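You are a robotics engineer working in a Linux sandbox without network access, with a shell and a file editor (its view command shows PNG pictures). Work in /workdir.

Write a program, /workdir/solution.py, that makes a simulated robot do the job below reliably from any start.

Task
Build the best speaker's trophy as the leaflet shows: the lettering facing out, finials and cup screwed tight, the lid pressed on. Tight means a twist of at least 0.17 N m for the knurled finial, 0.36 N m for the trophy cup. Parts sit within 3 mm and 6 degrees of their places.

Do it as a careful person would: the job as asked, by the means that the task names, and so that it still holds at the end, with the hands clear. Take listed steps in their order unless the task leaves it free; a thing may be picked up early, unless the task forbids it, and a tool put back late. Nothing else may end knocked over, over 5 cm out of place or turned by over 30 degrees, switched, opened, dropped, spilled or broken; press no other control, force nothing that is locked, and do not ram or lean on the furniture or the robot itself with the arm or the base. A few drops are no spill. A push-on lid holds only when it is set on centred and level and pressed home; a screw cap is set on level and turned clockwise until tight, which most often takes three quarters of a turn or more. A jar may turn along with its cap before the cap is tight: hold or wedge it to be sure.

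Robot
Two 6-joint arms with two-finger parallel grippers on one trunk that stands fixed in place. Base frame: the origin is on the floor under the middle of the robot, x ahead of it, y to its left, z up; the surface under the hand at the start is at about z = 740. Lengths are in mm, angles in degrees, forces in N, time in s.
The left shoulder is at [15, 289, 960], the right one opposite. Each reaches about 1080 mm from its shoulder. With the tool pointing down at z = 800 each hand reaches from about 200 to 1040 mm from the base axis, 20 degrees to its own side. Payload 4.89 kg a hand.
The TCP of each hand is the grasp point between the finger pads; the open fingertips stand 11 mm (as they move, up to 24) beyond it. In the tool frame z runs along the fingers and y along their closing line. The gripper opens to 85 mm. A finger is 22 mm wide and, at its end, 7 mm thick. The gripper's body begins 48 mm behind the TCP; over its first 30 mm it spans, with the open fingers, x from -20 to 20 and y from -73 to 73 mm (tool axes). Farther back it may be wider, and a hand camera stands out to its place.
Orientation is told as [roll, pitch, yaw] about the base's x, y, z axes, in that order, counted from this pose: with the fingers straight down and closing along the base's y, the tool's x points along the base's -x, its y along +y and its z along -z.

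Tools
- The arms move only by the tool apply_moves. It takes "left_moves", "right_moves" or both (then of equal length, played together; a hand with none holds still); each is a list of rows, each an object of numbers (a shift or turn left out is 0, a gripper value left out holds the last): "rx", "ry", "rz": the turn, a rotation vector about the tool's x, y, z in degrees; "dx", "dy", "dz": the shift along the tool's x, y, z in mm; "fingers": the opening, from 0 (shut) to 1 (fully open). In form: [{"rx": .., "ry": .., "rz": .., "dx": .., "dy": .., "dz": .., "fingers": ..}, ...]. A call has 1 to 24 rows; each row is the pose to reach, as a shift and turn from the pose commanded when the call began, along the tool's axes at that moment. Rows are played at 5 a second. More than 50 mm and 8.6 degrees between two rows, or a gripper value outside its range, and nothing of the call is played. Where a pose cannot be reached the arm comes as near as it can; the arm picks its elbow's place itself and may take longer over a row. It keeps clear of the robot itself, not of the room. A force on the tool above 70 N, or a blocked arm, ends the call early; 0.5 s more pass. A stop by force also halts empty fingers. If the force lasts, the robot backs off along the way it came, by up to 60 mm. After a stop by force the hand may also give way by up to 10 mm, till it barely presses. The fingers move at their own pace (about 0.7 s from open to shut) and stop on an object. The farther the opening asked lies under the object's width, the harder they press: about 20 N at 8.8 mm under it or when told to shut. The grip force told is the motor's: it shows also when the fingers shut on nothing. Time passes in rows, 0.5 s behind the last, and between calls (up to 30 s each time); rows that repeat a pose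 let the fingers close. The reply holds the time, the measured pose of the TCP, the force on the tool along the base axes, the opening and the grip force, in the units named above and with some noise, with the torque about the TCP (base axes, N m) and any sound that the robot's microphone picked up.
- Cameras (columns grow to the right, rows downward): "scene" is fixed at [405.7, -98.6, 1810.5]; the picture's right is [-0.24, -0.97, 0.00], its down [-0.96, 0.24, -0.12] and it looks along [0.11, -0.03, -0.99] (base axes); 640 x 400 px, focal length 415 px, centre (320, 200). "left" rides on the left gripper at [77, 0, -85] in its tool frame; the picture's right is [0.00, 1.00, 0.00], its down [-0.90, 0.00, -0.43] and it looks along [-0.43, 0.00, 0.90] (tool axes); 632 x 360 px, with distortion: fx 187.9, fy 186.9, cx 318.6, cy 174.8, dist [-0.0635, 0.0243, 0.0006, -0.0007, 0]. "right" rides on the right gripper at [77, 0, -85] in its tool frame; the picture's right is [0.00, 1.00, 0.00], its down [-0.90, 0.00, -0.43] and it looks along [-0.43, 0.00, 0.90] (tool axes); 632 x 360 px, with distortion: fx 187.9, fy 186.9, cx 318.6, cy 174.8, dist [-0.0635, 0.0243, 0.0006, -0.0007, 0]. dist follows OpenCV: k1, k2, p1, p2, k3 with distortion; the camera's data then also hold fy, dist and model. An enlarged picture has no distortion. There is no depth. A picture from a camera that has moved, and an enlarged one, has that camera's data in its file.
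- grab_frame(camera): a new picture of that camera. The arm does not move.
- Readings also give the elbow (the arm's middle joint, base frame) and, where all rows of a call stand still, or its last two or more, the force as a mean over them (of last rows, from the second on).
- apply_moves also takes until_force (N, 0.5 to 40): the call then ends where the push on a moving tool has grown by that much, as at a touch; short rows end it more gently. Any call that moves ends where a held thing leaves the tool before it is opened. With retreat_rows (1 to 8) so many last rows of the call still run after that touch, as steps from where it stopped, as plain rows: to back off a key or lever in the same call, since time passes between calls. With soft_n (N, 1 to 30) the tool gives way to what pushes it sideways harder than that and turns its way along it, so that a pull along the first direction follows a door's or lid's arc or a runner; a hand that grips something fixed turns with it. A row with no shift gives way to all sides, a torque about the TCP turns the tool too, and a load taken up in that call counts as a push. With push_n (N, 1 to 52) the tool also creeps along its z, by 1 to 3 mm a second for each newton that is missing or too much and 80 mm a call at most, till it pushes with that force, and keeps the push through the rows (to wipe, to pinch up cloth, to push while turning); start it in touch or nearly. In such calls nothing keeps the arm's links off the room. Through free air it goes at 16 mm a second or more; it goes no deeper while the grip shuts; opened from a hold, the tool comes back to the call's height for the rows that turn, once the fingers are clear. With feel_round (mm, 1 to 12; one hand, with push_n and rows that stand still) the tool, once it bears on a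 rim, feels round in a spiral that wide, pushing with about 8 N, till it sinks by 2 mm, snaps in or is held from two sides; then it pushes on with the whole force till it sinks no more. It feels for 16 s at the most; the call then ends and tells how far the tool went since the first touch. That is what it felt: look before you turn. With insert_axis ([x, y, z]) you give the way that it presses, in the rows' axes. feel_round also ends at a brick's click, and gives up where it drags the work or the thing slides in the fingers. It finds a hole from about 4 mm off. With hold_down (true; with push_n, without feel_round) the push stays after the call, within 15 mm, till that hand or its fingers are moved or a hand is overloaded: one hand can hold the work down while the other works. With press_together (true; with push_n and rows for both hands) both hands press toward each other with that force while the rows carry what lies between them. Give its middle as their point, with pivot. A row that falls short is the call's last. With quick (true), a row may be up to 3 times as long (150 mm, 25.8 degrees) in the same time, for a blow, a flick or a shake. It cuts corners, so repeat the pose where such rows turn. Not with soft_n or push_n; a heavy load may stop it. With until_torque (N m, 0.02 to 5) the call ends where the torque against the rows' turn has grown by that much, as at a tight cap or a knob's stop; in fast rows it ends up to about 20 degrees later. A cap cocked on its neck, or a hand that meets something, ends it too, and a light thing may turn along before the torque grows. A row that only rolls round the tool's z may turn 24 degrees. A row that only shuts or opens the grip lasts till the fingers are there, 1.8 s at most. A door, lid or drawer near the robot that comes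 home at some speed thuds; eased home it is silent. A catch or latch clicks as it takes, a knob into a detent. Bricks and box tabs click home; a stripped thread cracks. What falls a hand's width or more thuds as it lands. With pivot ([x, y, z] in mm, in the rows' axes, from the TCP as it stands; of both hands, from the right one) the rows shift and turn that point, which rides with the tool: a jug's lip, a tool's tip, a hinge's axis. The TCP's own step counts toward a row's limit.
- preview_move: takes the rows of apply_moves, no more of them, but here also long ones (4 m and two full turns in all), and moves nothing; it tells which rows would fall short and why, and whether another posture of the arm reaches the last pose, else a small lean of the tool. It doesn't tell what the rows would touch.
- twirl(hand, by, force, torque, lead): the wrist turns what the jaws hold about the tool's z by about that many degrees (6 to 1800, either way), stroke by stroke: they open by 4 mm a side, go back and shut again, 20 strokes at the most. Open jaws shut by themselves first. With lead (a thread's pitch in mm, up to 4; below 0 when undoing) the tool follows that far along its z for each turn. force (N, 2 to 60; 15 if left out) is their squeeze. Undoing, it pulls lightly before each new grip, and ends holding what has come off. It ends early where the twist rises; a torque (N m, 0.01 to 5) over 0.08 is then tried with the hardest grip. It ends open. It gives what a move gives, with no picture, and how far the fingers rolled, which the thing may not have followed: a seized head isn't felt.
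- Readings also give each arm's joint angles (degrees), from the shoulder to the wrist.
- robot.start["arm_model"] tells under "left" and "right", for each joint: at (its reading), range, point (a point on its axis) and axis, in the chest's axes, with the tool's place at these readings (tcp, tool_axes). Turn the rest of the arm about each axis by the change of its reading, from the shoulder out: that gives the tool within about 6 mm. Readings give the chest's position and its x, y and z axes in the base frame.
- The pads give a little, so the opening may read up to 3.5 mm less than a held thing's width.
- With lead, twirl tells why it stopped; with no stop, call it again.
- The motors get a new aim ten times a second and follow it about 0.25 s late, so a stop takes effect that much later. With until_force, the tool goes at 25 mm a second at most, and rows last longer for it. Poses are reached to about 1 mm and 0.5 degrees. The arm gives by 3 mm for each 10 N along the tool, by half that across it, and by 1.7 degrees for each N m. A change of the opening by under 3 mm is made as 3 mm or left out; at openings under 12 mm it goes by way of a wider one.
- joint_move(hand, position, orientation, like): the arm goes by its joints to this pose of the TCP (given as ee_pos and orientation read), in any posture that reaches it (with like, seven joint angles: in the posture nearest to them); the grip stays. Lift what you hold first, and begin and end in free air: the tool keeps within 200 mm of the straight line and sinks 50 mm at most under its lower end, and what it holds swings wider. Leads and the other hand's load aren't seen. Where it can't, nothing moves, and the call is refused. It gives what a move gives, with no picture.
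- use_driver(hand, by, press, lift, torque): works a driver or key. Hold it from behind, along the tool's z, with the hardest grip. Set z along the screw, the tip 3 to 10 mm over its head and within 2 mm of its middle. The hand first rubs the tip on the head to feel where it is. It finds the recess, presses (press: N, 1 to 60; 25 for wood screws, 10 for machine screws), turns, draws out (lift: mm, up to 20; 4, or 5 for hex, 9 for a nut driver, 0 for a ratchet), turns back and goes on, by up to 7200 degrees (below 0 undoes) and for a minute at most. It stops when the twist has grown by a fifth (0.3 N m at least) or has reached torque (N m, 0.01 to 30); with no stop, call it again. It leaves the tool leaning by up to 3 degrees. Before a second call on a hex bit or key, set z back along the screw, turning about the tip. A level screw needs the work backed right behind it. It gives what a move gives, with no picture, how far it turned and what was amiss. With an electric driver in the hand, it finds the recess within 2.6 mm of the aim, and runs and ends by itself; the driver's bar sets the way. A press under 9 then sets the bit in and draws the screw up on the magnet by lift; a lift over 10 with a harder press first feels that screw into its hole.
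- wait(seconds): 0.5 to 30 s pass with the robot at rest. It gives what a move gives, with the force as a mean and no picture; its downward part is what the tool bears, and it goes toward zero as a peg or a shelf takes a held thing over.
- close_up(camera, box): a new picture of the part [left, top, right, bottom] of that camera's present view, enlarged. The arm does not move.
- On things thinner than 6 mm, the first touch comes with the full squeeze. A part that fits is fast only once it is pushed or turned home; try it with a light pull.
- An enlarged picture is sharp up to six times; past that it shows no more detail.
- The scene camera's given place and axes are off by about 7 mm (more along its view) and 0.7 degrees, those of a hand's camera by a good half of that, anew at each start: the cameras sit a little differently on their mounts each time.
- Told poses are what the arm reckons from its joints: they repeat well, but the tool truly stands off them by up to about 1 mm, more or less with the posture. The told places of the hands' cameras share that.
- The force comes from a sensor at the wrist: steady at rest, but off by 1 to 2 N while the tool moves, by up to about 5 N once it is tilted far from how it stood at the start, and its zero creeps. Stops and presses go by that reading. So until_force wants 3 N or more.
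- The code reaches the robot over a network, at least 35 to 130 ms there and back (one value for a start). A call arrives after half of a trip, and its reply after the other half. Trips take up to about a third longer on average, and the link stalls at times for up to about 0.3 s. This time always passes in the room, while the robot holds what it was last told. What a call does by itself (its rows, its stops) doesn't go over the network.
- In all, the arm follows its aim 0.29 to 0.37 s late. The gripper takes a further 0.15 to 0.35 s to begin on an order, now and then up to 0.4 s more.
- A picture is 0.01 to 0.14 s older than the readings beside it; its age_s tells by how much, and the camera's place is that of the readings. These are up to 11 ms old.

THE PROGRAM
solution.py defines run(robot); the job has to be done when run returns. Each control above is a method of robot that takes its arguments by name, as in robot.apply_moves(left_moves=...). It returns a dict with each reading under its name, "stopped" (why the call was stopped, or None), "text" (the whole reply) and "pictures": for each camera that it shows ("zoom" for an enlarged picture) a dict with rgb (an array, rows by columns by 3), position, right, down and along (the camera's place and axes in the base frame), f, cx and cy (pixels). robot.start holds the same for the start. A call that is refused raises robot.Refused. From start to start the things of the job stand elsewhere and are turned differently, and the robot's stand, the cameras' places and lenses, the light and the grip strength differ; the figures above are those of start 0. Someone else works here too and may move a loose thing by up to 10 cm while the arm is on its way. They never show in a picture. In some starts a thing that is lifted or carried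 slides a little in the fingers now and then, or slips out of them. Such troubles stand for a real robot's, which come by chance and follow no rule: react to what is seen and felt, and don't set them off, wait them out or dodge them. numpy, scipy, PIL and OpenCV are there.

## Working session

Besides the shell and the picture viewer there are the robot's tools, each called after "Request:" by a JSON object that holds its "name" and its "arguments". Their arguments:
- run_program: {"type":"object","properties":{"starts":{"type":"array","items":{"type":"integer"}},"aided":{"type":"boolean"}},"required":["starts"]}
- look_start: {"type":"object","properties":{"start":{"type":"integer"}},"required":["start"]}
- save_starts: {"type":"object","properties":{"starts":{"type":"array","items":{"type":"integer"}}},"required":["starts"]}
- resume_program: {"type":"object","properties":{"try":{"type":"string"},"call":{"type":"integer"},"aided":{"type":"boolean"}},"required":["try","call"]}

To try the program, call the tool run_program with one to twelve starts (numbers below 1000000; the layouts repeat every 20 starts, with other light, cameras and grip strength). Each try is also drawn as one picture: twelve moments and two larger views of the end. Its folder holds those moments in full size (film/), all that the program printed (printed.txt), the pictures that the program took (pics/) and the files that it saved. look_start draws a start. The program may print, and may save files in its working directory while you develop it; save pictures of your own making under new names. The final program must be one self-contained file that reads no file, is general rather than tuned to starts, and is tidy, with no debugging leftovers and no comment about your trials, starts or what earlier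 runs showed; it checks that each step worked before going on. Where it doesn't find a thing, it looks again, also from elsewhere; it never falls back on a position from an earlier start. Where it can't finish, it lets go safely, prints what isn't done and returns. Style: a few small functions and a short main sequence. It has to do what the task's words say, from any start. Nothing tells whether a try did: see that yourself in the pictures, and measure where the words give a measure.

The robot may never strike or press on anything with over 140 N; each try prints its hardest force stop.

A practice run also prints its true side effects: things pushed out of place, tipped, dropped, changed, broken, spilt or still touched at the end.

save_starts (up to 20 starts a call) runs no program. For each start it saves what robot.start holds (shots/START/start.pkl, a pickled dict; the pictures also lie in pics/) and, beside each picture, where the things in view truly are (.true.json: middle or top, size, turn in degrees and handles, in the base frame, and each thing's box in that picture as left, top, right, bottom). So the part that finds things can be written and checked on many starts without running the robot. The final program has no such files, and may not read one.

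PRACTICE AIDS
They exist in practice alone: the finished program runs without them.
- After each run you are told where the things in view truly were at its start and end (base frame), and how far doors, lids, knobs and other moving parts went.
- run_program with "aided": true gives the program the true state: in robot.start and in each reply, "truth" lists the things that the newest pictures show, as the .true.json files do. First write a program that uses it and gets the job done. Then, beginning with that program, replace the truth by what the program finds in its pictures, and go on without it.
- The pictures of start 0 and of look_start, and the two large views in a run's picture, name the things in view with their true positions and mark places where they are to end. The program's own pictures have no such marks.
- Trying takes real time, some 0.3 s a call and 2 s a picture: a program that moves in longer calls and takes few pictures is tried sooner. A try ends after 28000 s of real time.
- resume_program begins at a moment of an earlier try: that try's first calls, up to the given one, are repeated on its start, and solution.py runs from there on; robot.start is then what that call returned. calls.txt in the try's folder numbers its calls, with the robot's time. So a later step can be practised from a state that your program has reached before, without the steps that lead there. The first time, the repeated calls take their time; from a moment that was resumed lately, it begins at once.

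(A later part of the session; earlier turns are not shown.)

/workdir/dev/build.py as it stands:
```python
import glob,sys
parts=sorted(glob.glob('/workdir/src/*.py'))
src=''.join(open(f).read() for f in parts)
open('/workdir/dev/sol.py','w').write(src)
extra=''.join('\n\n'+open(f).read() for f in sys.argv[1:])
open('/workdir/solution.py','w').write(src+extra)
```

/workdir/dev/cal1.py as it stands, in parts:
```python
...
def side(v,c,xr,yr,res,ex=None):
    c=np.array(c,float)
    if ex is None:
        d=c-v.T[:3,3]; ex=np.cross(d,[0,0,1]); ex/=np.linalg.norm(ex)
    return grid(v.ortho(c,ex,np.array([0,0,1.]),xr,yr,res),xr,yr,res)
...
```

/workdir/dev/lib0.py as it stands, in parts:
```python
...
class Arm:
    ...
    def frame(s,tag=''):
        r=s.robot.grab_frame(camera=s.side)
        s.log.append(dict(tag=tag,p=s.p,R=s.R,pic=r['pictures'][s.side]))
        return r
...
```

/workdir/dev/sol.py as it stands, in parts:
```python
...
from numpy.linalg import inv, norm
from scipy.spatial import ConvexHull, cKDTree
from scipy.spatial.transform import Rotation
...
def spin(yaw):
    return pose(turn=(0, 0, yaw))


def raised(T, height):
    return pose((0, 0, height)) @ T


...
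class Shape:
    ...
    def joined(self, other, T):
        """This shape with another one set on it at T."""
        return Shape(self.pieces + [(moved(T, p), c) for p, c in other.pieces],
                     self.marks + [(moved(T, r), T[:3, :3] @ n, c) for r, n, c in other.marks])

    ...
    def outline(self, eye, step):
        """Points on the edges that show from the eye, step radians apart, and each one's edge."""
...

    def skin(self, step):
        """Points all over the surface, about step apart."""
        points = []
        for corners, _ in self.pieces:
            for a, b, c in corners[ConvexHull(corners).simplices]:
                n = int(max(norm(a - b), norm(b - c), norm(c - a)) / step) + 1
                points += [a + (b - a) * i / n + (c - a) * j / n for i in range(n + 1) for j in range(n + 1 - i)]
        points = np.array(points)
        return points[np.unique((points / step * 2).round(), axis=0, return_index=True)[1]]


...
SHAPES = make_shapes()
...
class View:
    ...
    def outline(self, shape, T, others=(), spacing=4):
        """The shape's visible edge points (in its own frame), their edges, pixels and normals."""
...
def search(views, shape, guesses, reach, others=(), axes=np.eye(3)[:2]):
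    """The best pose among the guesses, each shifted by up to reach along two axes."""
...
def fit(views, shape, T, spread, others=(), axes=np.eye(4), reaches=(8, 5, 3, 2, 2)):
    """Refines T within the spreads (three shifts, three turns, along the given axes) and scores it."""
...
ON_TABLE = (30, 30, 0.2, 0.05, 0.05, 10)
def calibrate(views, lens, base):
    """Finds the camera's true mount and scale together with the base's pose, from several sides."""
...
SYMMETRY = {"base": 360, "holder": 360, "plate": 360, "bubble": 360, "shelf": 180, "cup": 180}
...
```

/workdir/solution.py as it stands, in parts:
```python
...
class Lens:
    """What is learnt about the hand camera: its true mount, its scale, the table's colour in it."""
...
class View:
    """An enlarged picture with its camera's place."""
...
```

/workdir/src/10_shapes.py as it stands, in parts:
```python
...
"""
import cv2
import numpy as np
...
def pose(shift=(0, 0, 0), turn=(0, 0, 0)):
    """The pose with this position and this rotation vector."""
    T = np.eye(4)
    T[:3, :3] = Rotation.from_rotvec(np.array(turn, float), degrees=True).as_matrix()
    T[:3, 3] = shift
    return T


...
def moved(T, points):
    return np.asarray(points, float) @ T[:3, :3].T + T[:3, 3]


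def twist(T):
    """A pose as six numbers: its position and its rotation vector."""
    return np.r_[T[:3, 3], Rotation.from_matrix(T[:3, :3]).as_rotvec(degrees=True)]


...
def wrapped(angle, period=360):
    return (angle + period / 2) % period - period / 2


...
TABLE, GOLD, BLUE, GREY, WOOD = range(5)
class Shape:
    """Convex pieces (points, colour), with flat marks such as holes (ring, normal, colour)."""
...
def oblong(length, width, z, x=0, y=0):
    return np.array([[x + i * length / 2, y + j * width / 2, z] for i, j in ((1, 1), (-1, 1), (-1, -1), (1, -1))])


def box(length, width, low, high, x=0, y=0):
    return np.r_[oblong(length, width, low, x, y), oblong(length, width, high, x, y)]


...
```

```bash
cd /workdir && cat > src/40_hand.py <<'EOF'


# ---------------------------------------------------------------- the hand

DOWN = np.diag([-1.0, 1.0, -1.0, 1.0])
EYE = np.array([77.0, 0.0, -85.0])
GAZE = np.array([-0.4305, 0.0, 0.9025])
YAW_RANGE = (-125, 145)


class Trouble(Exception):
    """A step did not go as planned."""


def aimed(position, yaw, tilt=0, lean=0):
    """The tool's pose with the fingers down, then tilted away from the camera's side."""
    return pose(position, (0, 0, yaw)) @ pose(turn=(0, -tilt, 0)) @ pose(turn=(lean, 0, 0)) @ DOWN


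def bearing(T):
    """The numbers that aimed() takes for this pose."""
    yaw, pitch, lean = Rotation.from_matrix((T @ DOWN)[:3, :3]).as_euler("ZYX", degrees=True)
    return np.r_[T[:3, 3], wrapped(yaw - 10) + 10, -pitch, lean]


def fingertip(gap):
    """How far the fingers reach beyond the TCP at this opening."""
    return np.sqrt(57 ** 2 - (gap / 2 - 5) ** 2) - 32.3


@lru_cache
def gripper(gap):
    """The gripper's shape in the tool frame."""
    tip, inner = fingertip(gap), gap / 2
    finger = np.r_[oblong(22, 7, tip, y=inner + 3.5), box(22, 13, tip - 40, tip - 7, y=inner + 6.5)]
    knuckle = np.r_[oblong(30, 30, tip - 38, y=inner + 18), box(40, 62, -95, -58, y=44)]
    pieces = [points * (1, side, 1) for points in (finger, knuckle) for side in (1, -1)]
    pieces += [box(40, 60, -100, -48), box(96, 76, -220, -86, x=-10), box(60, 30, -125, -95, x=66),
               box(30, 28, -118, -86, x=81)]
    return Shape([(points, TABLE) for points in pieces[:5]]), Shape([(points, TABLE) for points in pieces])


class Hand:
    """One arm, with its last readings."""

    def __init__(self, robot, side):
        self.robot, self.side, self.lens = robot, side, Lens()
        self.read(robot.start)

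    def read(self, reply):
        self.T = pose(reply[self.side + "_ee_pos"])
        self.T[:3, :3] = Rotation.from_euler("xyz", reply[self.side + "_orientation"], degrees=True).as_matrix()
        self.T = self.T @ DOWN
        self.gap, self.roll = reply[self.side + "_finger_gap"], reply[self.side + "_joint angles"][-1]
        self.force = np.array(reply[self.side + "_contact_force"])
        self.torque = np.array(reply[self.side + "_ft_torque"])
        self.stopped = reply["stopped"]
        return reply

    def play(self, poses, gap=None, **guards):
        """Goes through the poses, one to a row; tells whether it got through without a stop."""
        for first in range(0, len(poses), 20):
            rows = [dict(zip(("dx", "dy", "dz", "rx", "ry", "rz"), twist(inv(self.T) @ T).tolist()))
                    for T in poses[first:first + 20]]
            if gap is not None:
                rows[0]["fingers"] = gap / 85
            self.read(self.robot.apply_moves(**{self.side + "_moves": rows}, **guards))
            if self.stopped:
                return False
        return True

    def move(self, *stations, step=40, gap=None, **guards):
        """Goes straight from station to station, keeping the wrist within its range."""
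        poses, here = [], bearing(self.T)
        for there in map(bearing, stations):
            count = int(max(norm((there - here)[:3]) / step, norm((there - here)[3:]) / 7.5)) + 1
            poses += [aimed(at[:3], *at[3:]) for at in np.linspace(here, there, count + 1)[1:]]
            here = there
        return self.play(poses + poses[-1:], gap, **guards)

    def open_to(self, gap):
        self.play([self.T], gap)
        self.rest()

    def rest(self):
        self.read(self.robot.wait(seconds=0.5))

    def picture(self, box):
        reply = self.read(self.robot.close_up(camera=self.side, box=[int(side) for side in box]))
        return View(reply["pictures"]["zoom"], self.lens)

    def look(self, point, width, aspect=0.75):
        """An enlarged picture round the point that spans about this width there."""
        self.rest()
        ray = moved(inv(self.T), point) - EYE
        depth = max(ray @ GAZE, 30)
        slant = np.array([ray[1], ray @ np.cross(GAZE, (0, 1, 0))]) / depth
        half = np.clip(width * 94 / depth, 54, 230) * np.array([1, aspect])
        middle = np.clip((318.6, 174.8) + 187.5 * slant * (1 - 0.05 * min(slant @ slant, 1)), half, (632, 360) - half)
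        return self.picture(np.r_[middle - half, middle + half])

    def fingers(self):
        """The part of the gripper that can hide things from its camera, with its pose."""
        return gripper(round(self.gap))[0], self.T


def facing(point, yaw, tilt, distance):
    """The tool's pose from which the camera looks straight at the point."""
    T = aimed((0, 0, 0), yaw, tilt)
    return pose(point - moved(T, EYE + distance * GAZE)) @ T
EOF
sed -i 's/^import cv2$/from collections import namedtuple\nfrom functools import lru_cache\n\nimport cv2/' src/10_shapes.py
python3 - <<'EOF'
import numpy as np
print(np.cross([-0.4305,0,0.9025],(0,1,0)))
EOF
cat runs/006_start20/solution.py | tail -30; cat runs/006_start20/calls.txt | head
```

```text
[-0.9025  0.     -0.4305]
        hw=max(53,size*187.9/v[2]/2); hh=hw*360/632
        u=np.clip(u,hw,632-hw); w=np.clip(w,hh,360-hh)
        r=s.robot.close_up(camera=s.side,box=[int(u-hw),int(w-hh),int(u+hw),int(w+hh)])
        s.log.append(dict(tag=tag,p=s.p,R=s.R,pic=r['pictures']['zoom'],box=[int(u-hw),int(w-hh),int(u+hw),int(w+hh)]))
        return r
    def frame(s,tag=''):
        r=s.robot.grab_frame(camera=s.side)
        s.log.append(dict(tag=tag,p=s.p,R=s.R,pic=r['pictures'][s.side]))
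        return r
    def view(s,point,yaw,tilt,dist):
        R=tool(yaw,tilt); along=R@np.array([-.4305,0,.9025])
        return s.goto(np.array(point)-along*dist-R@np.array([77,0,-85.]),R)
def show(r,side='right'):
    print(r['t'],r['stopped'],{k[len(side)+1:]:v for k,v in r.items() if k.startswith(side) and 'elbow' not in k}, [l for l in r['text'].split('\n') if not l.startswith(('left','right','chest','t:'))])
def truths(robot):
    T={}
    for t in robot.start['truth']: T.setdefault(t['name'],[]).append(t)
    return T
def run(robot):
    T=truths(robot)
    L=Arm(robot,'left'); A=Arm(robot,'right')
    L.goto([380,470,1100],tool(0))
    A.goto([465,-120,1200],tool(0,5))
    r=robot.close_up(camera='right',box=[128,0,508,214]); A.log.append(dict(tag='survey',pic=r['pictures']['zoom'],truth=r['truth']))
    A.frame('wide')
    b=np.array(T['trophy base'][0]['centre']); b[2]=790
    for yaw,tilt,dist in [(-110,0,270),(-55,-25,270),(0,20,310),(0,-30,270),(65,15,310),(130,0,270)]:
        r=A.view(b,yaw,tilt,dist) if yaw!=-110 else A.view(b,yaw,tilt,dist); A.take(robot.wait(seconds=.5))
        A.zoom(b,330,'cal')
    pickle.dump(dict(log=A.log,truth=robot.start['truth']),open('log.pkl','wb'))
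1 3.2 s apply_moves
2 5.6 s apply_moves
3 5.7 s close_up
4 5.8 s grab_frame
5 9.7 s apply_moves
6 10.8 s wait
7 10.9 s close_up
8 13.5 s apply_moves
9 14.6 s wait
10 14.7 s close_up
```

```bash
cd /workdir && cat > src/50_job.py <<'EOF'


# ---------------------------------------------------------------- the job

Step = namedtuple("Step", "name place entry tip width tilt")

STEPS = [  # the part, its place on the base, how far it goes on or in, and where it is held
    Step("plate", (0, -33, 30), 10, 16, 4, 0),
    Step("bubble", (0, 12, 18), 10, 31, 7, 0),
    Step("foot", (-55, 12, 28), 104, 4, 40, 25),
    Step("foot", (55, 12, 28), 104, 4, 40, 25),
    Step("column", (-55, 12, 38), 94, 40, 30, 0),
    Step("column", (55, 12, 38), 94, 40, 30, 0),
    Step("shelf", (0, 12, 106), 26, 1.5, 52, 0),
    Step("finial", (-55, 12, 116), 16, 3, 25, 0),
    Step("finial", (55, 12, 116), 16, 3, 25, 0),
    Step("riser", (0, 12, 116), 35, 4, 34, 0),
    Step("cup", (0, 12, 138), 13, 32, 53, 0),
    Step("lid", (0, 12, 190), 6, 2.5, 55, 0),
]
IN_HOLDER = {"plate": pose((-32, 0, 4)), "bubble": pose((50, 0, 4))}


class Thing:
    def __init__(self, name, T):
        self.name, self.shape, self.T = name, SHAPES[name], T

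    @property
    def middle(self):
        return moved(self.T, self.shape.middle)


def clearance(T, gap, things):
    """How far the gripper stays from the things while it comes straight down to T."""
    points = np.vstack([moved(thing.T, thing.shape.skin) for thing in things])
    points = points[norm(points[:, :2] - T[:2, 3], axis=1) < 200]
    points = moved(inv(T), np.vstack([points - (0, 0, up) for up in (0, 15, 30, 50, 75)] + [T[:3, 3] - (0, 0, 500)]))
    return min((points @ planes[:, :3].T + planes[:, 3]).max(1).min() for planes in gripper(gap)[1].planes)


def in_range(T):
    return YAW_RANGE[0] <= bearing(T)[3] <= YAW_RANGE[1]


def turns(name):
    """The turns about its axis that leave a part looking the same."""
    return range(0, 360, SYMMETRY.get(name, 15))


class Bench:
    """The hand and what is known of the things before it."""

    def __init__(self, hand):
        self.hand, self.things, self.trophy, self.table = hand, [], None, 740.0

    def around(self, thing):
        return [(other.shape, other.T) for other in self.things if other is not thing] + [self.hand.fingers()]

    def travel(self, T, gap=None, hang=30):
        """Goes to T over the top of everything, with what hangs this far under the TCP."""
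        hand = self.hand
        top = max(moved(thing.T, thing.shape.points)[:, 2].max() for thing in self.things) + hang + 20
        over = [raised(at, max(top - at[2, 3], 0)) for at in (hand.T, T)]
        if not hand.move(*over, T, gap=gap):
            raise Trouble(f"the arm was stopped on its way: {hand.stopped}")

    def measure(self):
        """Looks at the base from all sides, which places it and sets the camera right."""
        hand, views = self.hand, []
        point = moved(self.trophy.T, (0, 0, 50))
        for side in ((-110, 0, 270), (-55, -25, 270), (0, 20, 310), (0, -30, 270), (65, 15, 310), (130, 0, 270)):
            hand.move(facing(point, *side))
            views.append(hand.look(point, 280))
        self.trophy.T = calibrate(views, hand.lens, self.trophy.T)
        self.table = self.trophy.T[2, 3]
        for thing in self.things:
            if thing is not self.trophy:
                thing.T = raised(thing.T, self.table - 740)

    def places(self, step, grip):
        """The part's possible poses on the trophy, the roomiest for the hand first."""
        options = [self.trophy.T @ pose(step.place, (0, 0, yaw)) for yaw in turns("foot" if step.name == "cup" else step.name)]
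        return sorted((T for T in options if in_range(T @ grip)),
                      key=lambda T: abs(bearing(T @ grip)[3]) / 40 - min(clearance(T @ grip, step.width + 12, self.things), 12))

    def best_grip(self, step, thing):
        """The tool's pose in the part's frame that leaves the most room round the open hand."""
        others = [other for other in self.things if other is not thing]
        hold = pose((0, 0, step.tip)) @ aimed((0, 0, 0), 0, -step.tilt) @ pose((-4 * (step.tilt > 0), 0, -fingertip(step.width)))
        grips = [spin(yaw) @ hold for yaw in range(0, 360, 180 if step.name in SYMMETRY else 15)]
        grips = [grip for grip in grips if in_range(thing.T @ grip)
                 and any(in_range(self.trophy.T @ spin(yaw) @ grip) for yaw in turns(step.name))]
        return max(grips, key=lambda grip: min(clearance(thing.T @ grip, step.width + 22, others), 15)
                   - abs(bearing(thing.T @ grip)[3]) / 30)

    def sight(self, thing, reach):
        """Looks at a thing closely and corrects its pose; tells how well its shape fits there."""
        view = self.hand.look(thing.middle, 2 * (thing.shape.radius + reach))
        others = self.around(thing)
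        guesses = [thing.T @ spin(yaw) for yaw in (range(-9, 10, 3) if thing.name in SYMMETRY else [0])]
        T, score = fit([view], thing.shape, search([view], thing.shape, guesses, reach, others), ON_TABLE, others)
        note("sight", thing, view, T, score)
        if score > 0.6:
            thing.T = T
        return score

    def pick(self, step):
        hand = self.hand
        thing = next(thing for thing in self.things if thing.name == step.name)
        grip = self.best_grip(step, thing)
        above = thing.shape.points[:, 2].max() - step.tip + 20
        self.travel(raised(thing.T @ grip, above), step.width + 22)
        if self.sight(thing, 25) < 0.6:
            raise Trouble(f"the {step.name} is not where it was")
        hand.move(raised(thing.T @ grip, above - 10))
        if not hand.move(thing.T @ grip, step=6, until_force=6):
            raise Trouble(f"the hand met something on its way down to the {step.name}")
        hand.open_to(0)
        if abs(hand.gap - step.width) > 4:
            raise Trouble(f"the fingers missed the {step.name}")
        self.things.remove(thing)
        held = inv(hand.T) @ thing.T
        held[1, 3] = 0
        hand.move(raised(hand.T, 20), step=10)
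        return thing, held

    def line_up(self, step, thing, held, place):
        hand = self.hand
        view = hand.look(moved(place, (0, 0, step.entry)), 260)
        others = [(thing.shape, hand.T @ held)] + self.around(self.trophy)
        base, score = fit([view], self.trophy.shape, self.trophy.T, ON_TABLE, others)
        note("trophy", self.trophy, view, base, score)
        thing.T = hand.T @ held
        view = hand.look(thing.middle, 2 * thing.shape.radius + 30)
        T, score = fit([view], thing.shape, thing.T, (3, 0.3, 3, 0.3, 3, 0.3), [hand.fingers()], hand.T)
        note("held", thing, view, T, score)
        place = base @ inv(self.trophy.T) @ place
        self.trophy.T = base
        return inv(hand.T) @ T, place

    def put(self, step, thing, held):
        hand = self.hand
        place = self.places(step, inv(held))[0]
        self.travel(raised(place @ inv(held), step.entry + 10), hang=step.tip + 30)
        held, place = self.line_up(step, thing, held, place)
        seat = place @ inv(held)
        hand.move(raised(seat, step.entry + 4))
        if not hand.move(raised(seat, step.entry - 5), step=1.5, until_force=4):
            note("blocked", hand.T[2, 3] - seat[2, 3])
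        else:
            if step.entry > 15:
                hand.move(raised(seat, 5), step=6, until_force=6)
            hand.move(raised(seat, -4), step=1.5, until_force=5)
            note("seated", hand.T[2, 3] - seat[2, 3])
        return place

    def let_go(self, step, thing, place):
        hand = self.hand
        hand.open_to(step.width + 14)
        hand.move(raised(hand.T, 50))
        self.trophy.shape = self.trophy.shape.joined(thing.shape, inv(self.trophy.T) @ place)
EOF
python3 - <<'EOF'
s=open('/workdir/src/10_shapes.py').read()
s=s.replace('''    def skin(self, step):
        """Points all over the surface, about step apart."""
        points = []''','''    @cached_property
    def skin(self):
        """Points all over the surface, a few mm apart."""
        points, step = [], 8''')
s=s.replace("from functools import lru_cache","from functools import cached_property, lru_cache").replace("ConvexHull, cKDTree","ConvexHull")
s=s.replace("(points / step * 2).round()","(points / 5).round()")
open('/workdir/src/10_shapes.py','w').write(s)
EOF
cat > dev/dbg.py <<'EOF'
import pickle, time, traceback
np.set_printoptions(precision=2, suppress=True, linewidth=200)
LOG = open('log.txt', 'w')
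PICS = []
NAMES = {'trophy base':'base','plate holder':'holder','column foot':'foot','trophy column':'column','marble shelf':'shelf','short riser':'riser','knurled finial':'finial','trophy cup':'cup','trophy lid':'lid','engraved plate':'plate','speech bubble':'bubble'}
def log(*a):
    print(*a, file=LOG, flush=True)
def draw(view, items, name):
    im = np.clip(view.rgb, 0, 255).astype(np.uint8).copy()
    for shape, T, col in items:
        for u, v in view.outline(shape, T, (), 5)[2]:
            im[int(round(v)), int(round(u))] = col
    cv2.imwrite(name, im[..., ::-1])
COUNT = [0]
def note(tag, *a):
    if a and isinstance(a[0], Thing):
        thing, view, T, score = a
        COUNT[0] += 1
        name = f'n{COUNT[0]:03d}_{tag}_{thing.name}.jpg'
        draw(view, [(thing.shape, T, (255, 0, 255))], name)
        log('  #', name, 'score %.2f' % score, 'at', twist(T)[:3], 'delta', twist(inv(thing.T) @ T))
    else:
        log('  #', tag, *a)
_read = Hand.read
def read(self, reply):
    _read(self, reply)
    extra = [l for l in reply['text'].split('\n') if not l.startswith(('left', 'right', 'chest', 't:')) and l.strip() and 'truth' not in l]
    log('t%.1f' % reply['t'], self.side[0], bearing(self.T).round(1), 'g', self.gap, 'gf', reply[self.side + '_gripper_force'], 'F', self.force, 'Q', self.torque, 'j6', self.roll, reply['stopped'] or '', ' | '.join(extra)[:400])
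    return reply
Hand.read = read
_picture = Hand.picture
def picture(self, box):
    reply = self.read(self.robot.close_up(camera=self.side, box=[int(side) for side in box]))
    p = reply['pictures']['zoom']
    PICS.append(dict(pic={k: v for k, v in p.items() if k != 'rgb'}, n=len(PICS), T=self.T, gap=self.gap, truth=reply.get('truth'), t=reply['t'], mount=self.lens.mount, scale=self.lens.scale))
    pickle.dump(PICS, open('pics.pkl', 'wb'))
    return View(p, self.lens)
Hand.picture = picture
def true_things(truth):
    return [Thing(NAMES[t['name']], pose(t['centre'][:2] + [t['foot_top_z'][0]], (0, 0, t['yaw']))) for t in truth if t['name'] in NAMES]
EOF
cat > dev/x1.py <<'EOF'
def run(robot):
    Hand(robot, 'left').move(aimed((380, 470, 1100), 0))
    hand = Hand(robot, 'right'); bench = Bench(hand)
    for x, y in ((440, -300), (500, 20)):
        hand.move(aimed((x, y, 1200), 0, 5)); hand.rest()
        for b in ([118, 0, 338, 214], [298, 0, 518, 214]): hand.picture(b)
    bench.things = true_things(robot.start['truth'])
    bench.trophy = [t for t in bench.things if t.name == 'base'][0]
    bench.measure()
    log('mount', twist(hand.lens.mount), hand.lens.scale, bench.table)
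    try:
        for step in STEPS[:7]:
            log('=====', step)
            thing, held = bench.pick(step)
            place = bench.put(step, thing, held)
            bench.let_go(step, thing, place)
    except Trouble as e:
        print(e)
    pickle.dump((bench.things, bench.trophy, hand.lens, bench.table), open('state.pkl', 'wb')) if 0 else None
    pickle.dump(dict(things=[(t.name, t.T) for t in bench.things], lens=hand.lens.__dict__, table=bench.table), open('state.pkl', 'wb'))
EOF
python3 dev/build.py dev/dbg.py dev/x1.py && cd dev && python3 -c "
from sol import *
import time
t=time.time()
for n,s in SHAPES.items(): print(n,len(s.skin),round(time.time()-t,2))
print(bearing(aimed((1,2,3),140,-25,3)))
"
```

```text
base 1608 0.21
holder 504 0.25
plate 96 0.26
bubble 184 0.29
foot 162 0.32
column 280 0.4
shelf 565 0.44
finial 94 0.46
riser 136 0.48
cup 499 0.57
lid 398 0.67
[  1.   2.   3. 140. -25.   3.]
```

Request:
{"name": "run_program", "arguments": {"starts": [20], "aided": true}}

```text
start 20: the program crashed; ended at 6 s after 4 calls; force stops 0; side effects: none; picture: runs/007_start20/film.png
truly, at the start (base frame, mm): trophy base middle [630.0, -146.0, 806.0], turned -80.0 degrees; engraved plate middle [754.0, -150.0, 761.0], turned -85.0 degrees; speech bubble middle [761.0, -232.0, 771.0], turned -85.0 degrees; column foot middle [454.0, -45.0, 745.0], turned 59.0 degrees; trophy column middle [458.0, 41.0, 774.0], turned 145.0 degrees; column foot middle [471.0, -154.0, 745.0], turned 67.0 degrees; trophy column middle [591.0, 126.0, 774.0], turned 146.0 degrees; marble shelf middle [721.0, 67.0, 762.0], turned 122.0 degrees; short riser middle [650.0, -294.0, 751.0], turned -70.0 degrees; knurled finial middle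 [678.0, -384.0, 753.0], turned -76.0 degrees; knurled finial middle [499.0, -414.0, 753.0], turned 44.0 degrees; trophy cup middle [624.0, -507.0, 769.0], turned -18.0 degrees; trophy lid middle [562.0, -312.0, 769.0], turned 46.0 degrees; plate holder middle [757.0, -182.0, 748.0], turned -85.0 degrees
truly, at the end (base frame, mm): trophy base middle [630.0, -146.0, 806.0], turned -80.0 degrees; engraved plate middle [754.0, -150.0, 761.0], turned -85.0 degrees; speech bubble middle [761.0, -232.0, 771.0], turned -85.0 degrees; column foot middle [454.0, -45.0, 745.0], turned 59.0 degrees; trophy column middle [458.0, 41.0, 774.0], turned 145.0 degrees; column foot middle [471.0, -154.0, 745.0], turned 67.0 degrees; trophy column middle [591.0, 126.0, 774.0], turned 146.0 degrees; marble shelf middle [721.0, 67.0, 762.0], turned 122.0 degrees; short riser middle [650.0, -294.0, 751.0], turned -70.0 degrees; knurled finial middle [678.0, -384.0, 753.0], turned -76.0 degrees; knurled finial middle [499.0, -414.0, 753.0], turned 44.0 degrees; trophy cup middle [624.0, -507.0, 769.0], turned -18.0 degrees; trophy lid middle [562.0, -312.0, 769.0], turned 46.0 degrees
Traceback (most recent call last):
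  File "solution.py", line 726, in run
    for b in ([118, 0, 338, 214], [298, 0, 518, 214]): hand.picture(b)
                                                       ~~~~~~~~~~~~^^^
  File "solution.py", line 711, in picture
    reply = self.read(self.robot.close_up(camera=self.side, box=[int(side) for side in box]))
  File "solution.py", line 704, in read
    _read(self, reply)
    ~~~~~^^^^^^^^^^^^^
  File "solution.py", line 456, in read
    self.T = pose(reply[self.side + "_ee_pos"])
                  ~~~~~^^^^^^^^^^^^^^^^^^^^^^^
KeyError: 'right_ee_pos'
```

```bash
cd /workdir && sed -i 's/reply = self.read(self.robot.close_up(camera=self.side, box=\[int(side) for side in box\]))/reply = self.robot.close_up(camera=self.side, box=[int(side) for side in box])/' src/40_hand.py dev/dbg.py && sed -i "s/t=reply\['t'\], mount/t=reply.get('t'), mount/" dev/dbg.py && python3 dev/build.py dev/dbg.py dev/x1.py
```

```text
(no output)
```

Request:
{"name": "run_program", "arguments": {"starts": [20], "aided": true}}

```text
start 20: the program ran to its end; ended at 267 s after 165 calls; force stops 1, the hardest at 70 N; side effects: none; picture: runs/008_start20/film.png
truly, at the start (base frame, mm): trophy base middle [630.0, -146.0, 806.0], turned -80.0 degrees; engraved plate middle [754.0, -150.0, 761.0], turned -85.0 degrees; speech bubble middle [761.0, -232.0, 771.0], turned -85.0 degrees; column foot middle [454.0, -45.0, 745.0], turned 59.0 degrees; trophy column middle [458.0, 41.0, 774.0], turned 145.0 degrees; column foot middle [471.0, -154.0, 745.0], turned 67.0 degrees; trophy column middle [591.0, 126.0, 774.0], turned 146.0 degrees; marble shelf middle [721.0, 67.0, 762.0], turned 122.0 degrees; short riser middle [650.0, -294.0, 751.0], turned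 -70.0 degrees; knurled finial middle [678.0, -384.0, 753.0], turned -76.0 degrees; knurled finial middle [499.0, -414.0, 753.0], turned 44.0 degrees; trophy cup middle [624.0, -507.0, 769.0], turned -18.0 degrees; trophy lid middle [562.0, -312.0, 769.0], turned 46.0 degrees; plate holder middle [757.0, -182.0, 748.0], turned -85.0 degrees
truly, at the end (base frame, mm): trophy base middle [631.0, -146.0, 806.0], turned -80.0 degrees; engraved plate middle [598.0, -152.0, 788.0], turned -80.0 degrees; speech bubble middle [642.0, -145.0, 783.0], turned -80.0 degrees; column foot middle [633.0, -90.0, 773.0], turned 115.0 degrees; trophy column middle [633.0, -90.0, 812.0], turned 162.0 degrees; column foot middle [652.0, -198.0, 773.0], turned 42.0 degrees; trophy column middle [652.0, -198.0, 812.0], turned 162.0 degrees; marble shelf middle [642.0, -144.0, 868.0], turned 100.0 degrees; short riser middle [650.0, -294.0, 751.0], turned -70.0 degrees; knurled finial middle [678.0, -384.0, 753.0], turned -76.0 degrees; knurled finial middle [499.0, -414.0, 753.0], turned 44.0 degrees; trophy cup middle [624.0, -507.0, 769.0], turned -18.0 degrees; trophy lid middle [562.0, -312.0, 769.0], turned 46.0 degrees; plate holder middle [757.0, -182.0, 748.0], turned -85.0 degrees; leaflet middle [917.0, -184.0, 873.0], turned -95.0 degrees
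```

```bash
cd /workdir; grep -n -E '#|=====|mount|force|sound|stop' runs/008_start20/log.txt | cut -c1-260
```

```text
20:mount [ 0.26 -2.87  4.44  0.14  0.05 -0.33] 0.9959344437816184 740.403468181109
21:===== Step(name='plate', place=(0, -33, 30), entry=10, tip=16, width=4, tilt=0)
25:  # n001_sight_plate.jpg score 0.89 at [ 754.07 -151.98  744.42] delta [ 1.98 -0.11  0.02 -0.    0.   -0.07]
33:  # n002_trophy_base.jpg score 0.85 at [ 630.17 -147.81  740.4 ] delta [ 0.77 -0.57  0.    0.01  0.03  0.03]
35:  # n003_held_plate.jpg score 0.80 at [ 597.38 -152.09  791.68] delta [-0.91 -0.45  1.86  0.1   0.16 -0.23]
38:t67.4 r [ 598.5 -154.3  811.3  -79.8    0.2    0. ] g 4.1 gf 27.7 F [0.4 0.4 0.9] Q [0.08 0.06 0.  ] j6 93.2 stopped in row 6 (right hand): the force on the tool changed by as much as was asked; the commanded pose now lies on the row's line, as far along as
39:  # seated 2.4827090833557577
43:===== Step(name='bubble', place=(0, 12, 18), entry=10, tip=31, width=7, tilt=0)
46:  # n004_sight_bubble.jpg score 0.91 at [ 760.52 -232.75  744.38] delta [ 0.71 -0.55 -0.02  0.    0.   -0.37]
54:  # n005_trophy_base.jpg score 0.77 at [ 630.18 -147.58  740.38] delta [-0.23  0.05 -0.03  0.03  0.01  0.04]
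56:  # n006_held_bubble.jpg score 0.49 at [ 641.76 -145.62  773.55] delta [-0.18 -0.3  -4.53  0.13  1.62  0.09]
58:t93.5 r [ 642.  -143.9  831.6  -79.8    1.5   -0.3] g 8.1 gf 32.2 F [-0.3 -0.2  0.9] Q [ 0.05 -0.08 -0.01] j6 93.8 stopped in row 5 (right hand): the force on the tool changed by as much as was asked; the commanded pose now lies on the row's line, as far al
59:  # blocked 12.784038716715713
63:===== Step(name='foot', place=(-55, 12, 28), entry=104, tip=4, width=40, tilt=25)
66:  # n007_sight_foot.jpg score 0.94 at [454.6  -45.55 740.4 ] delta [-0.17 -0.8  -0.   -0.    0.    0.18]
74:  # n008_trophy_base.jpg score 0.77 at [ 630.5  -146.8   740.39] delta [-0.71  0.45  0.01  0.   -0.   -0.05]
76:  # n009_held_foot.jpg score 0.86 at [633.13 -92.45 879.84] delta [-0.76 -0.11 -2.08 -1.29 -0.39 -0.  ]
80:t128.9 r [643.8 -80.6 794.6  40.1 -26.2  -0.2] g 38.3 gf 31.1 F [-1.1 -0.1  2.8] Q [ 0.08 -0.16  0.05] j6 -16.7 stopped in row 7 (right hand): the force on the tool changed by as much as was asked; the commanded pose now lies on the row's line, as far along
81:  # seated -0.5907624601185262
85:===== Step(name='foot', place=(55, 12, 28), entry=104, tip=4, width=40, tilt=25)
88:  # n010_sight_foot.jpg score 0.94 at [ 470.81 -154.53  740.42] delta [-0.56 -0.03  0.02 -0.   -0.   -1.22]
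96:  # n011_trophy_base.jpg score 0.83 at [ 630.47 -146.81  740.4 ] delta [ 0.01 -0.03  0.01  0.    0.   -0.03]
98:  # n012_held_foot.jpg score 0.89 at [ 652.92 -199.41  881.72] delta [-0.41 -0.91 -0.73 -0.55 -0.32  0.  ]
102:t162.6 r [ 665.6 -203.7  794.5  -20.3  -25.2    0. ] g 40.0 gf 31.7 F [ 0.  -0.5  1. ] Q [ 0.08 -0.06 -0.04] j6 22.0 stopped in row 7 (right hand): the force on the tool passed its limit at 70 N (the readings are from after the stop); the commanded pose is
103:  # seated 0.7664526395085431
104:t164.1 r [ 665.2 -203.2  793.7  -20.3  -25.2   -0.1] g 53.6 gf 0.1 F [-0.6 -0.2  0.5] Q [ 0.04 -0.1  -0.02] j6 22.1  stops so far: 1, the hardest at 70 N
105:t165.2 r [ 665.2 -203.2  793.7  -20.3  -25.2   -0.1] g 53.6 gf 0.0 F [-0.2  0.2  0.8] Q [ 0.   -0.07  0.01] j6 22.1  stops so far: 1, the hardest at 70 N
106:t166.6 r [ 665.3 -203.1  843.4  -20.3  -25.1   -0.1] g 53.6 gf 0.1 F [-0.4 -0.1  0.2] Q [ 0.04 -0.06 -0.03] j6 22.1  stops so far: 1, the hardest at 70 N
107:===== Step(name='column', place=(-55, 12, 38), entry=94, tip=40, width=30, tilt=0)
108:t170.8 r [457.7  41.1 852.8  -5.   -0.    0.2] g 53.6 gf 0.1 F [0.2 0.  0.1] Q [0.   0.03 0.01] j6 41.4  stops so far: 1, the hardest at 70 N
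109:t171.9 r [457.8  40.9 852.9  -5.   -0.    0.2] g 53.6 gf 0.0 F [ 0.  -0.2  0.1] Q [0.03 0.   0.01] j6 41.4  stops so far: 1, the hardest at 70 N
110:  # n013_sight_column.jpg score 0.86 at [458.32  40.22 740.23] delta [-0.71  0.46 -0.18  0.    0.01 -1.83]
111:t173.5 r [458.7  39.9 841.7  -6.8   0.1  -0.3] g 53.6 gf 0.0 F [-0.2 -0.5 -0.1] Q [ 0.08 -0.02  0.  ] j6 43.3  stops so far: 1, the hardest at 70 N
112:t176.0 r [458.4  40.4 804.2  -6.8  -0.1   0.2] g 53.6 gf 0.1 F [ 0.3 -0.2  0.4] Q [0.04 0.04 0.  ] j6 43.1  stops so far: 1, the hardest at 70 N
113:t178.3 r [458.4  40.3 804.2  -6.8  -0.1   0.1] g 29.9 gf 31.5 F [ 0.3 -0.2  0.9] Q [0.01 0.05 0.  ] j6 43.1  stops so far: 1, the hardest at 70 N
114:t179.4 r [458.4  40.3 804.2  -6.8  -0.1   0.1] g 29.9 gf 31.4 F [ 0.1 -0.3  0.9] Q [ 0.03  0.01 -0.01] j6 43.1  stops so far: 1, the hardest at 70 N
115:t181.0 r [458.1  40.2 823.8  -6.8  -0.1   0.2] g 29.9 gf 31.7 F [ 0.   0.1 -0.5] Q [-0.01  0.01 -0.02] j6 43.1  stops so far: 1, the hardest at 70 N
116:t184.6 r [632.7 -90.6 946.3   9.8  -0.    0.2] g 29.9 gf 32.0 F [-0.2  0.   0.2] Q [ 0.   -0.02  0.01] j6 8.4  stops so far: 1, the hardest at 70 N
117:t185.8 r [632.6 -90.4 946.3   9.7  -0.    0.3] g 29.9 gf 31.6 F [0.  0.4 0. ] Q [-0.05  0.    0.01] j6 8.4  stops so far: 1, the hardest at 70 N
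118:  # n014_trophy_base.jpg score 0.71 at [ 631.15 -146.82  740.37] delta [ 0.13  0.67 -0.03  0.    0.    0.08]
119:t187.3 r [632.6 -90.4 946.3   9.7  -0.    0.3] g 29.9 gf 31.4 F [-0.2 -0.1 -0.1] Q [ 0.02 -0.01  0.01] j6 8.4  stops so far: 1, the hardest at 70 N
120:  # n015_held_column.jpg score 0.70 at [632.76 -90.85 884.72] delta [-0.43  0.67  2.4  -0.33  1.56 -0.01]
121:t188.8 r [635.4 -90.8 938.2  10.2  -1.6   0.5] g 29.9 gf 31.7 F [-0.4  0.3 -0.2] Q [-0.06 -0.05  0.  ] j6 7.6  stops so far: 1, the hardest at 70 N
122:t191.2 r [635.1 -89.7 929.3  10.3  -1.6   0.4] g 29.9 gf 32.2 F [-0.2 -0.6  0.5] Q [0.06 0.   0.  ] j6 7.7  stops so far: 1, the hardest at 70 N
123:t195.6 r [634.  -90.  844.8   9.9  -1.8   0.5] g 29.9 gf 32.0 F [-3.5 -1.2  2.3] Q [-0.14 -0.01  0.01] j6 8.0  stops so far: 1, the hardest at 70 N
124:t197.1 r [634.  -90.  842.2   9.9  -1.7   0.6] g 29.9 gf 31.4 F [-0.8 -0.6  1. ] Q [-0.02 -0.03  0.01] j6 8.0 stopped in row 4 (right hand): the force on the tool changed by as much as was asked; the commanded pose now lies on the row's line, as far along 
125:  # seated 2.2159445782824605
126:t198.5 r [635.2 -89.7 842.4   9.9  -1.7   0.6] g 43.5 gf 0.1 F [-0.5  0.3  0. ] Q [-0.05 -0.07  0.  ] j6 8.0  stops so far: 1, the hardest at 70 N
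127:t199.6 r [635.2 -89.7 842.4   9.9  -1.7   0.6] g 43.5 gf 0.0 F [-0.7  0.2 -0.1] Q [-0.03 -0.08  0.  ] j6 8.0  stops so far: 1, the hardest at 70 N
128:t201.0 r [634.2 -90.  892.3   9.9  -1.7   0.6] g 44.1 gf 0.2 F [ 0.1  0.  -0.3] Q [ 0.01  0.03 -0.03] j6 8.0  stops so far: 1, the hardest at 70 N
129:===== Step(name='column', place=(55, 12, 38), entry=94, tip=40, width=30, tilt=0)
130:t204.4 r [591.8 125.9 853.3  -4.   -0.1   0.4] g 51.6 gf 0.1 F [ 0.  -0.2  0.1] Q [0.05 0.02 0.01] j6 39.5  stops so far: 1, the hardest at 70 N
131:t205.5 r [591.8 125.8 853.4  -4.   -0.1   0.4] g 51.9 gf 0.1 F [ 0.2 -0.3  0.4] Q [0.05 0.05 0.  ] j6 39.5  stops so far: 1, the hardest at 70 N
132:  # n016_sight_column.jpg score 0.92 at [591.27 125.18 740.28] delta [-0.69  0.53 -0.12  0.    0.01 -1.62]
133:t207.1 r [590.8 125.7 842.   -5.5   0.1  -0.1] g 51.9 gf 0.1 F [-0.1  0.1  0.6] Q [-0.01 -0.01  0.  ] j6 41.2  stops so far: 1, the hardest at 70 N
134:t209.7 r [592.3 125.  804.   -6.    0.1  -0.1] g 51.9 gf 0.1 F [-0.1 -0.1  0.4] Q [ 0.01  0.   -0.01] j6 41.6  stops so far: 1, the hardest at 70 N
135:t211.1 r [592.3 125.  804.1  -6.    0.1  -0.1] g 29.9 gf 32.1 F [-0.1  0.   0.5] Q [-0.03  0.02 -0.01] j6 41.6  stops so far: 1, the hardest at 70 N
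136:t212.2 r [592.3 125.  804.1  -6.    0.1  -0.1] g 29.9 gf 31.6 F [-0.1  0.   0.5] Q [-0.01  0.01 -0.01] j6 41.6  stops so far: 1, the hardest at 70 N
137:t213.8 r [592.  125.  823.3  -6.    0.1  -0.1] g 29.9 gf 31.6 F [ 0.2 -0.1 -0.6] Q [ 0.01  0.05 -0.01] j6 41.6  stops so far: 1, the hardest at 70 N
138:t218.0 r [ 654.  -199.   945.7    9.8    0.1    0.2] g 29.9 gf 31.4 F [-0.4 -0.1 -0.1] Q [ 0.01 -0.04  0.01] j6 -1.7  stops so far: 1, the hardest at 70 N
139:t219.1 r [ 654.  -199.   945.6    9.8    0.1    0.2] g 29.9 gf 31.0 F [-0.2  0.2  0. ] Q [-0.03 -0.01  0.  ] j6 -1.7  stops so far: 1, the hardest at 70 N
140:  # n017_trophy_base.jpg score 0.83 at [ 630.45 -146.77  740.39] delta [-0.18 -0.68  0.02 -0.    0.   -0.07]
141:t220.6 r [ 654.  -199.   945.6    9.8    0.1    0.2] g 29.9 gf 31.6 F [-0.3 -0.1  0.1] Q [ 0.   -0.03  0.01] j6 -1.7  stops so far: 1, the hardest at 70 N
142:  # n018_held_column.jpg score 0.78 at [ 652.9  -199.7   884.09] delta [-0.21  0.7   2.32 -0.22  1.4  -0.01]
143:t222.1 r [ 654.3 -198.5  938.     9.7   -1.1    0.5] g 29.9 gf 32.0 F [-0.2  0.   0.4] Q [ 0.02 -0.01  0.  ] j6 -1.7  stops so far: 1, the hardest at 70 N
144:t224.6 r [ 654.  -198.   929.     9.2   -1.1    0.4] g 29.9 gf 31.8 F [ 0.2 -0.3  0.4] Q [-0.08  0.01 -0.01] j6 -1.1  stops so far: 1, the hardest at 70 N
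145:t228.9 r [ 653.7 -198.1  844.5    9.7   -1.6    0.3] g 29.9 gf 31.8 F [-3.8 -1.3  1.8] Q [-0.03 -0.07 -0.01] j6 -1.5  stops so far: 1, the hardest at 70 N
146:t230.4 r [ 653.7 -198.2  841.9    9.7   -1.1    0.3] g 29.9 gf 31.3 F [-1.3 -0.1  0.9] Q [-0.04 -0.01 -0.01] j6 -1.6 stopped in row 5 (right hand): the force on the tool changed by as much as was asked; the commanded pose now lies on the row's line, as far
147:  # seated 2.0781617266812873
148:t231.8 r [ 654.5 -197.8  842.1    9.7   -1.1    0.3] g 43.5 gf 0.1 F [ 0.   0.2 -0.4] Q [-0.01  0.    0.  ] j6 -1.6  stops so far: 1, the hardest at 70 N
149:t232.9 r [ 654.5 -197.8  842.2    9.7   -1.1    0.3] g 43.5 gf 0.0 F [-0.2  0.1 -0.2] Q [ 0.   -0.03  0.  ] j6 -1.6  stops so far: 1, the hardest at 70 N
150:t234.3 r [ 654.  -198.1  892.     9.7   -1.1    0.3] g 44.1 gf 0.1 F [ 0.2 -0.4 -0.3] Q [ 0.08  0.04 -0.03] j6 -1.6  stops so far: 1, the hardest at 70 N
151:===== Step(name='shelf', place=(0, 12, 106), entry=26, tip=1.5, width=52, tilt=0)
152:t238.7 r [721.8  66.8 827.  -58.1  -0.1  -0. ] g 73.7 gf 0.1 F [ 0.1 -0.3  0.4] Q [0.03 0.03 0.  ] j6 85.0  stops so far: 1, the hardest at 70 N
153:t239.8 r [721.9  66.8 827.3 -58.1  -0.1  -0. ] g 73.9 gf 0.1 F [0.1 0.  0.6] Q [ 0.    0.02 -0.01] j6 85.0  stops so far: 1, the hardest at 70 N
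154:  # n019_sight_shelf.jpg score 0.95 at [720.47  66.33 740.65] delta [-0.29  0.81  0.24 -0.    0.01  0.49]
155:t241.6 r [721.   66.5 816.  -57.6  -0.1   0. ] g 73.7 gf 0.0 F [ 0.2 -0.2  0.8] Q [0.03 0.04 0.01] j6 84.5  stops so far: 1, the hardest at 70 N
156:t244.7 r [720.   66.3 762.8 -57.6  -0.1   0. ] g 73.7 gf 0.0 F [-0.1  0.   0.1] Q [0.   0.01 0.  ] j6 84.5  stops so far: 1, the hardest at 70 N
157:t247.1 r [720.   66.3 762.9 -57.6  -0.1   0. ] g 51.9 gf 31.7 F [-0.6 -1.1  0.9] Q [0.23 0.08 0.05] j6 84.5  stops so far: 1, the hardest at 70 N
158:t248.2 r [720.   66.3 762.9 -57.6  -0.1   0. ] g 51.9 gf 31.8 F [-0.3 -0.7  0. ] Q [0.23 0.07 0.02] j6 84.5  stops so far: 1, the hardest at 70 N
159:t249.8 r [719.9  66.2 782.5 -57.6  -0.1   0. ] g 51.9 gf 32.2 F [ 0.2  0.1 -2.5] Q [-0.02  0.04 -0.02] j6 84.5  stops so far: 1, the hardest at 70 N
160:t253.1 r [ 642.7 -144.9  904.8  -80.    -0.2    0.1] g 51.9 gf 32.0 F [-0.1  0.1 -2.3] Q [0. 0. 0.] j6 93.3  stops so far: 1, the hardest at 70 N
161:t254.2 r [ 642.8 -144.9  904.9  -80.    -0.2    0.1] g 51.9 gf 31.5 F [-0.1 -0.3 -2.2] Q [ 0.05  0.   -0.01] j6 93.2  stops so far: 1, the hardest at 70 N
162:  # n020_trophy_base.jpg score 0.84 at [ 630.46 -146.48  740.39] delta [-0.28  0.06 -0.   -0.   -0.    0.02]
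163:t255.6 r [ 642.8 -144.9  904.9  -80.    -0.2    0.1] g 51.9 gf 32.0 F [-0.3  0.1 -2.6] Q [ 0.   -0.03 -0.01] j6 93.2  stops so far: 1, the hardest at 70 N
164:  # n021_held_shelf.jpg score 0.90 at [ 642.17 -145.32  883.44] delta [-0.11  0.73  0.79  0.15  0.14  0.03]
165:t257.1 r [ 642.3 -143.9  898.   -80.    -0.2    0.1] g 51.9 gf 31.9 F [ 0.2 -0.2 -2.5] Q [ 0.04  0.04 -0.01] j6 93.3  stops so far: 1, the hardest at 70 N
166:t259.5 r [ 643.2 -144.3  888.8  -80.2   -0.2    0.3] g 51.9 gf 31.6 F [-0.8 -0.8 -2.3] Q [0.02 0.05 0.06] j6 93.4  stops so far: 1, the hardest at 70 N
167:t261.1 r [ 643.1 -144.5  873.   -80.3   -0.2    0.4] g 51.9 gf 31.9 F [-0.5 -0.1 -2.4] Q [-0.05  0.05  0.05] j6 93.5  stops so far: 1, the hardest at 70 N
168:t263.1 r [ 642.4 -143.9  869.1  -80.3    0.1    0.3] g 51.9 gf 31.8 F [-0.3 -0.4 -1.6] Q [ 0.07 -0.03  0.  ] j6 93.7 stopped in row 7 (right hand): the force on the tool changed by as much as was asked; the commanded pose now lies on the row's line, as far
169:  # seated 1.239049378141317
170:t264.5 r [ 642.5 -144.   869.2  -80.3   -0.4    0.2] g 66.7 gf 0.1 F [-0.1 -0.1  0.5] Q [ 0.04 -0.02 -0.01] j6 93.5  stops so far: 1, the hardest at 70 N
171:t265.6 r [ 642.5 -144.   869.2  -80.3   -0.4    0.2] g 66.7 gf 0.0 F [-0.2 -0.2  0.2] Q [ 0.04 -0.02  0.  ] j6 93.5  stops so far: 1, the hardest at 70 N
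172:t267.0 r [ 642.7 -143.9  918.8  -80.3   -0.4    0.2] g 66.7 gf 0.0 F [ 0.  -0.3 -0.4] Q [ 0.07  0.   -0.03] j6 93.5  stops so far: 1, the hardest at 70 N
```

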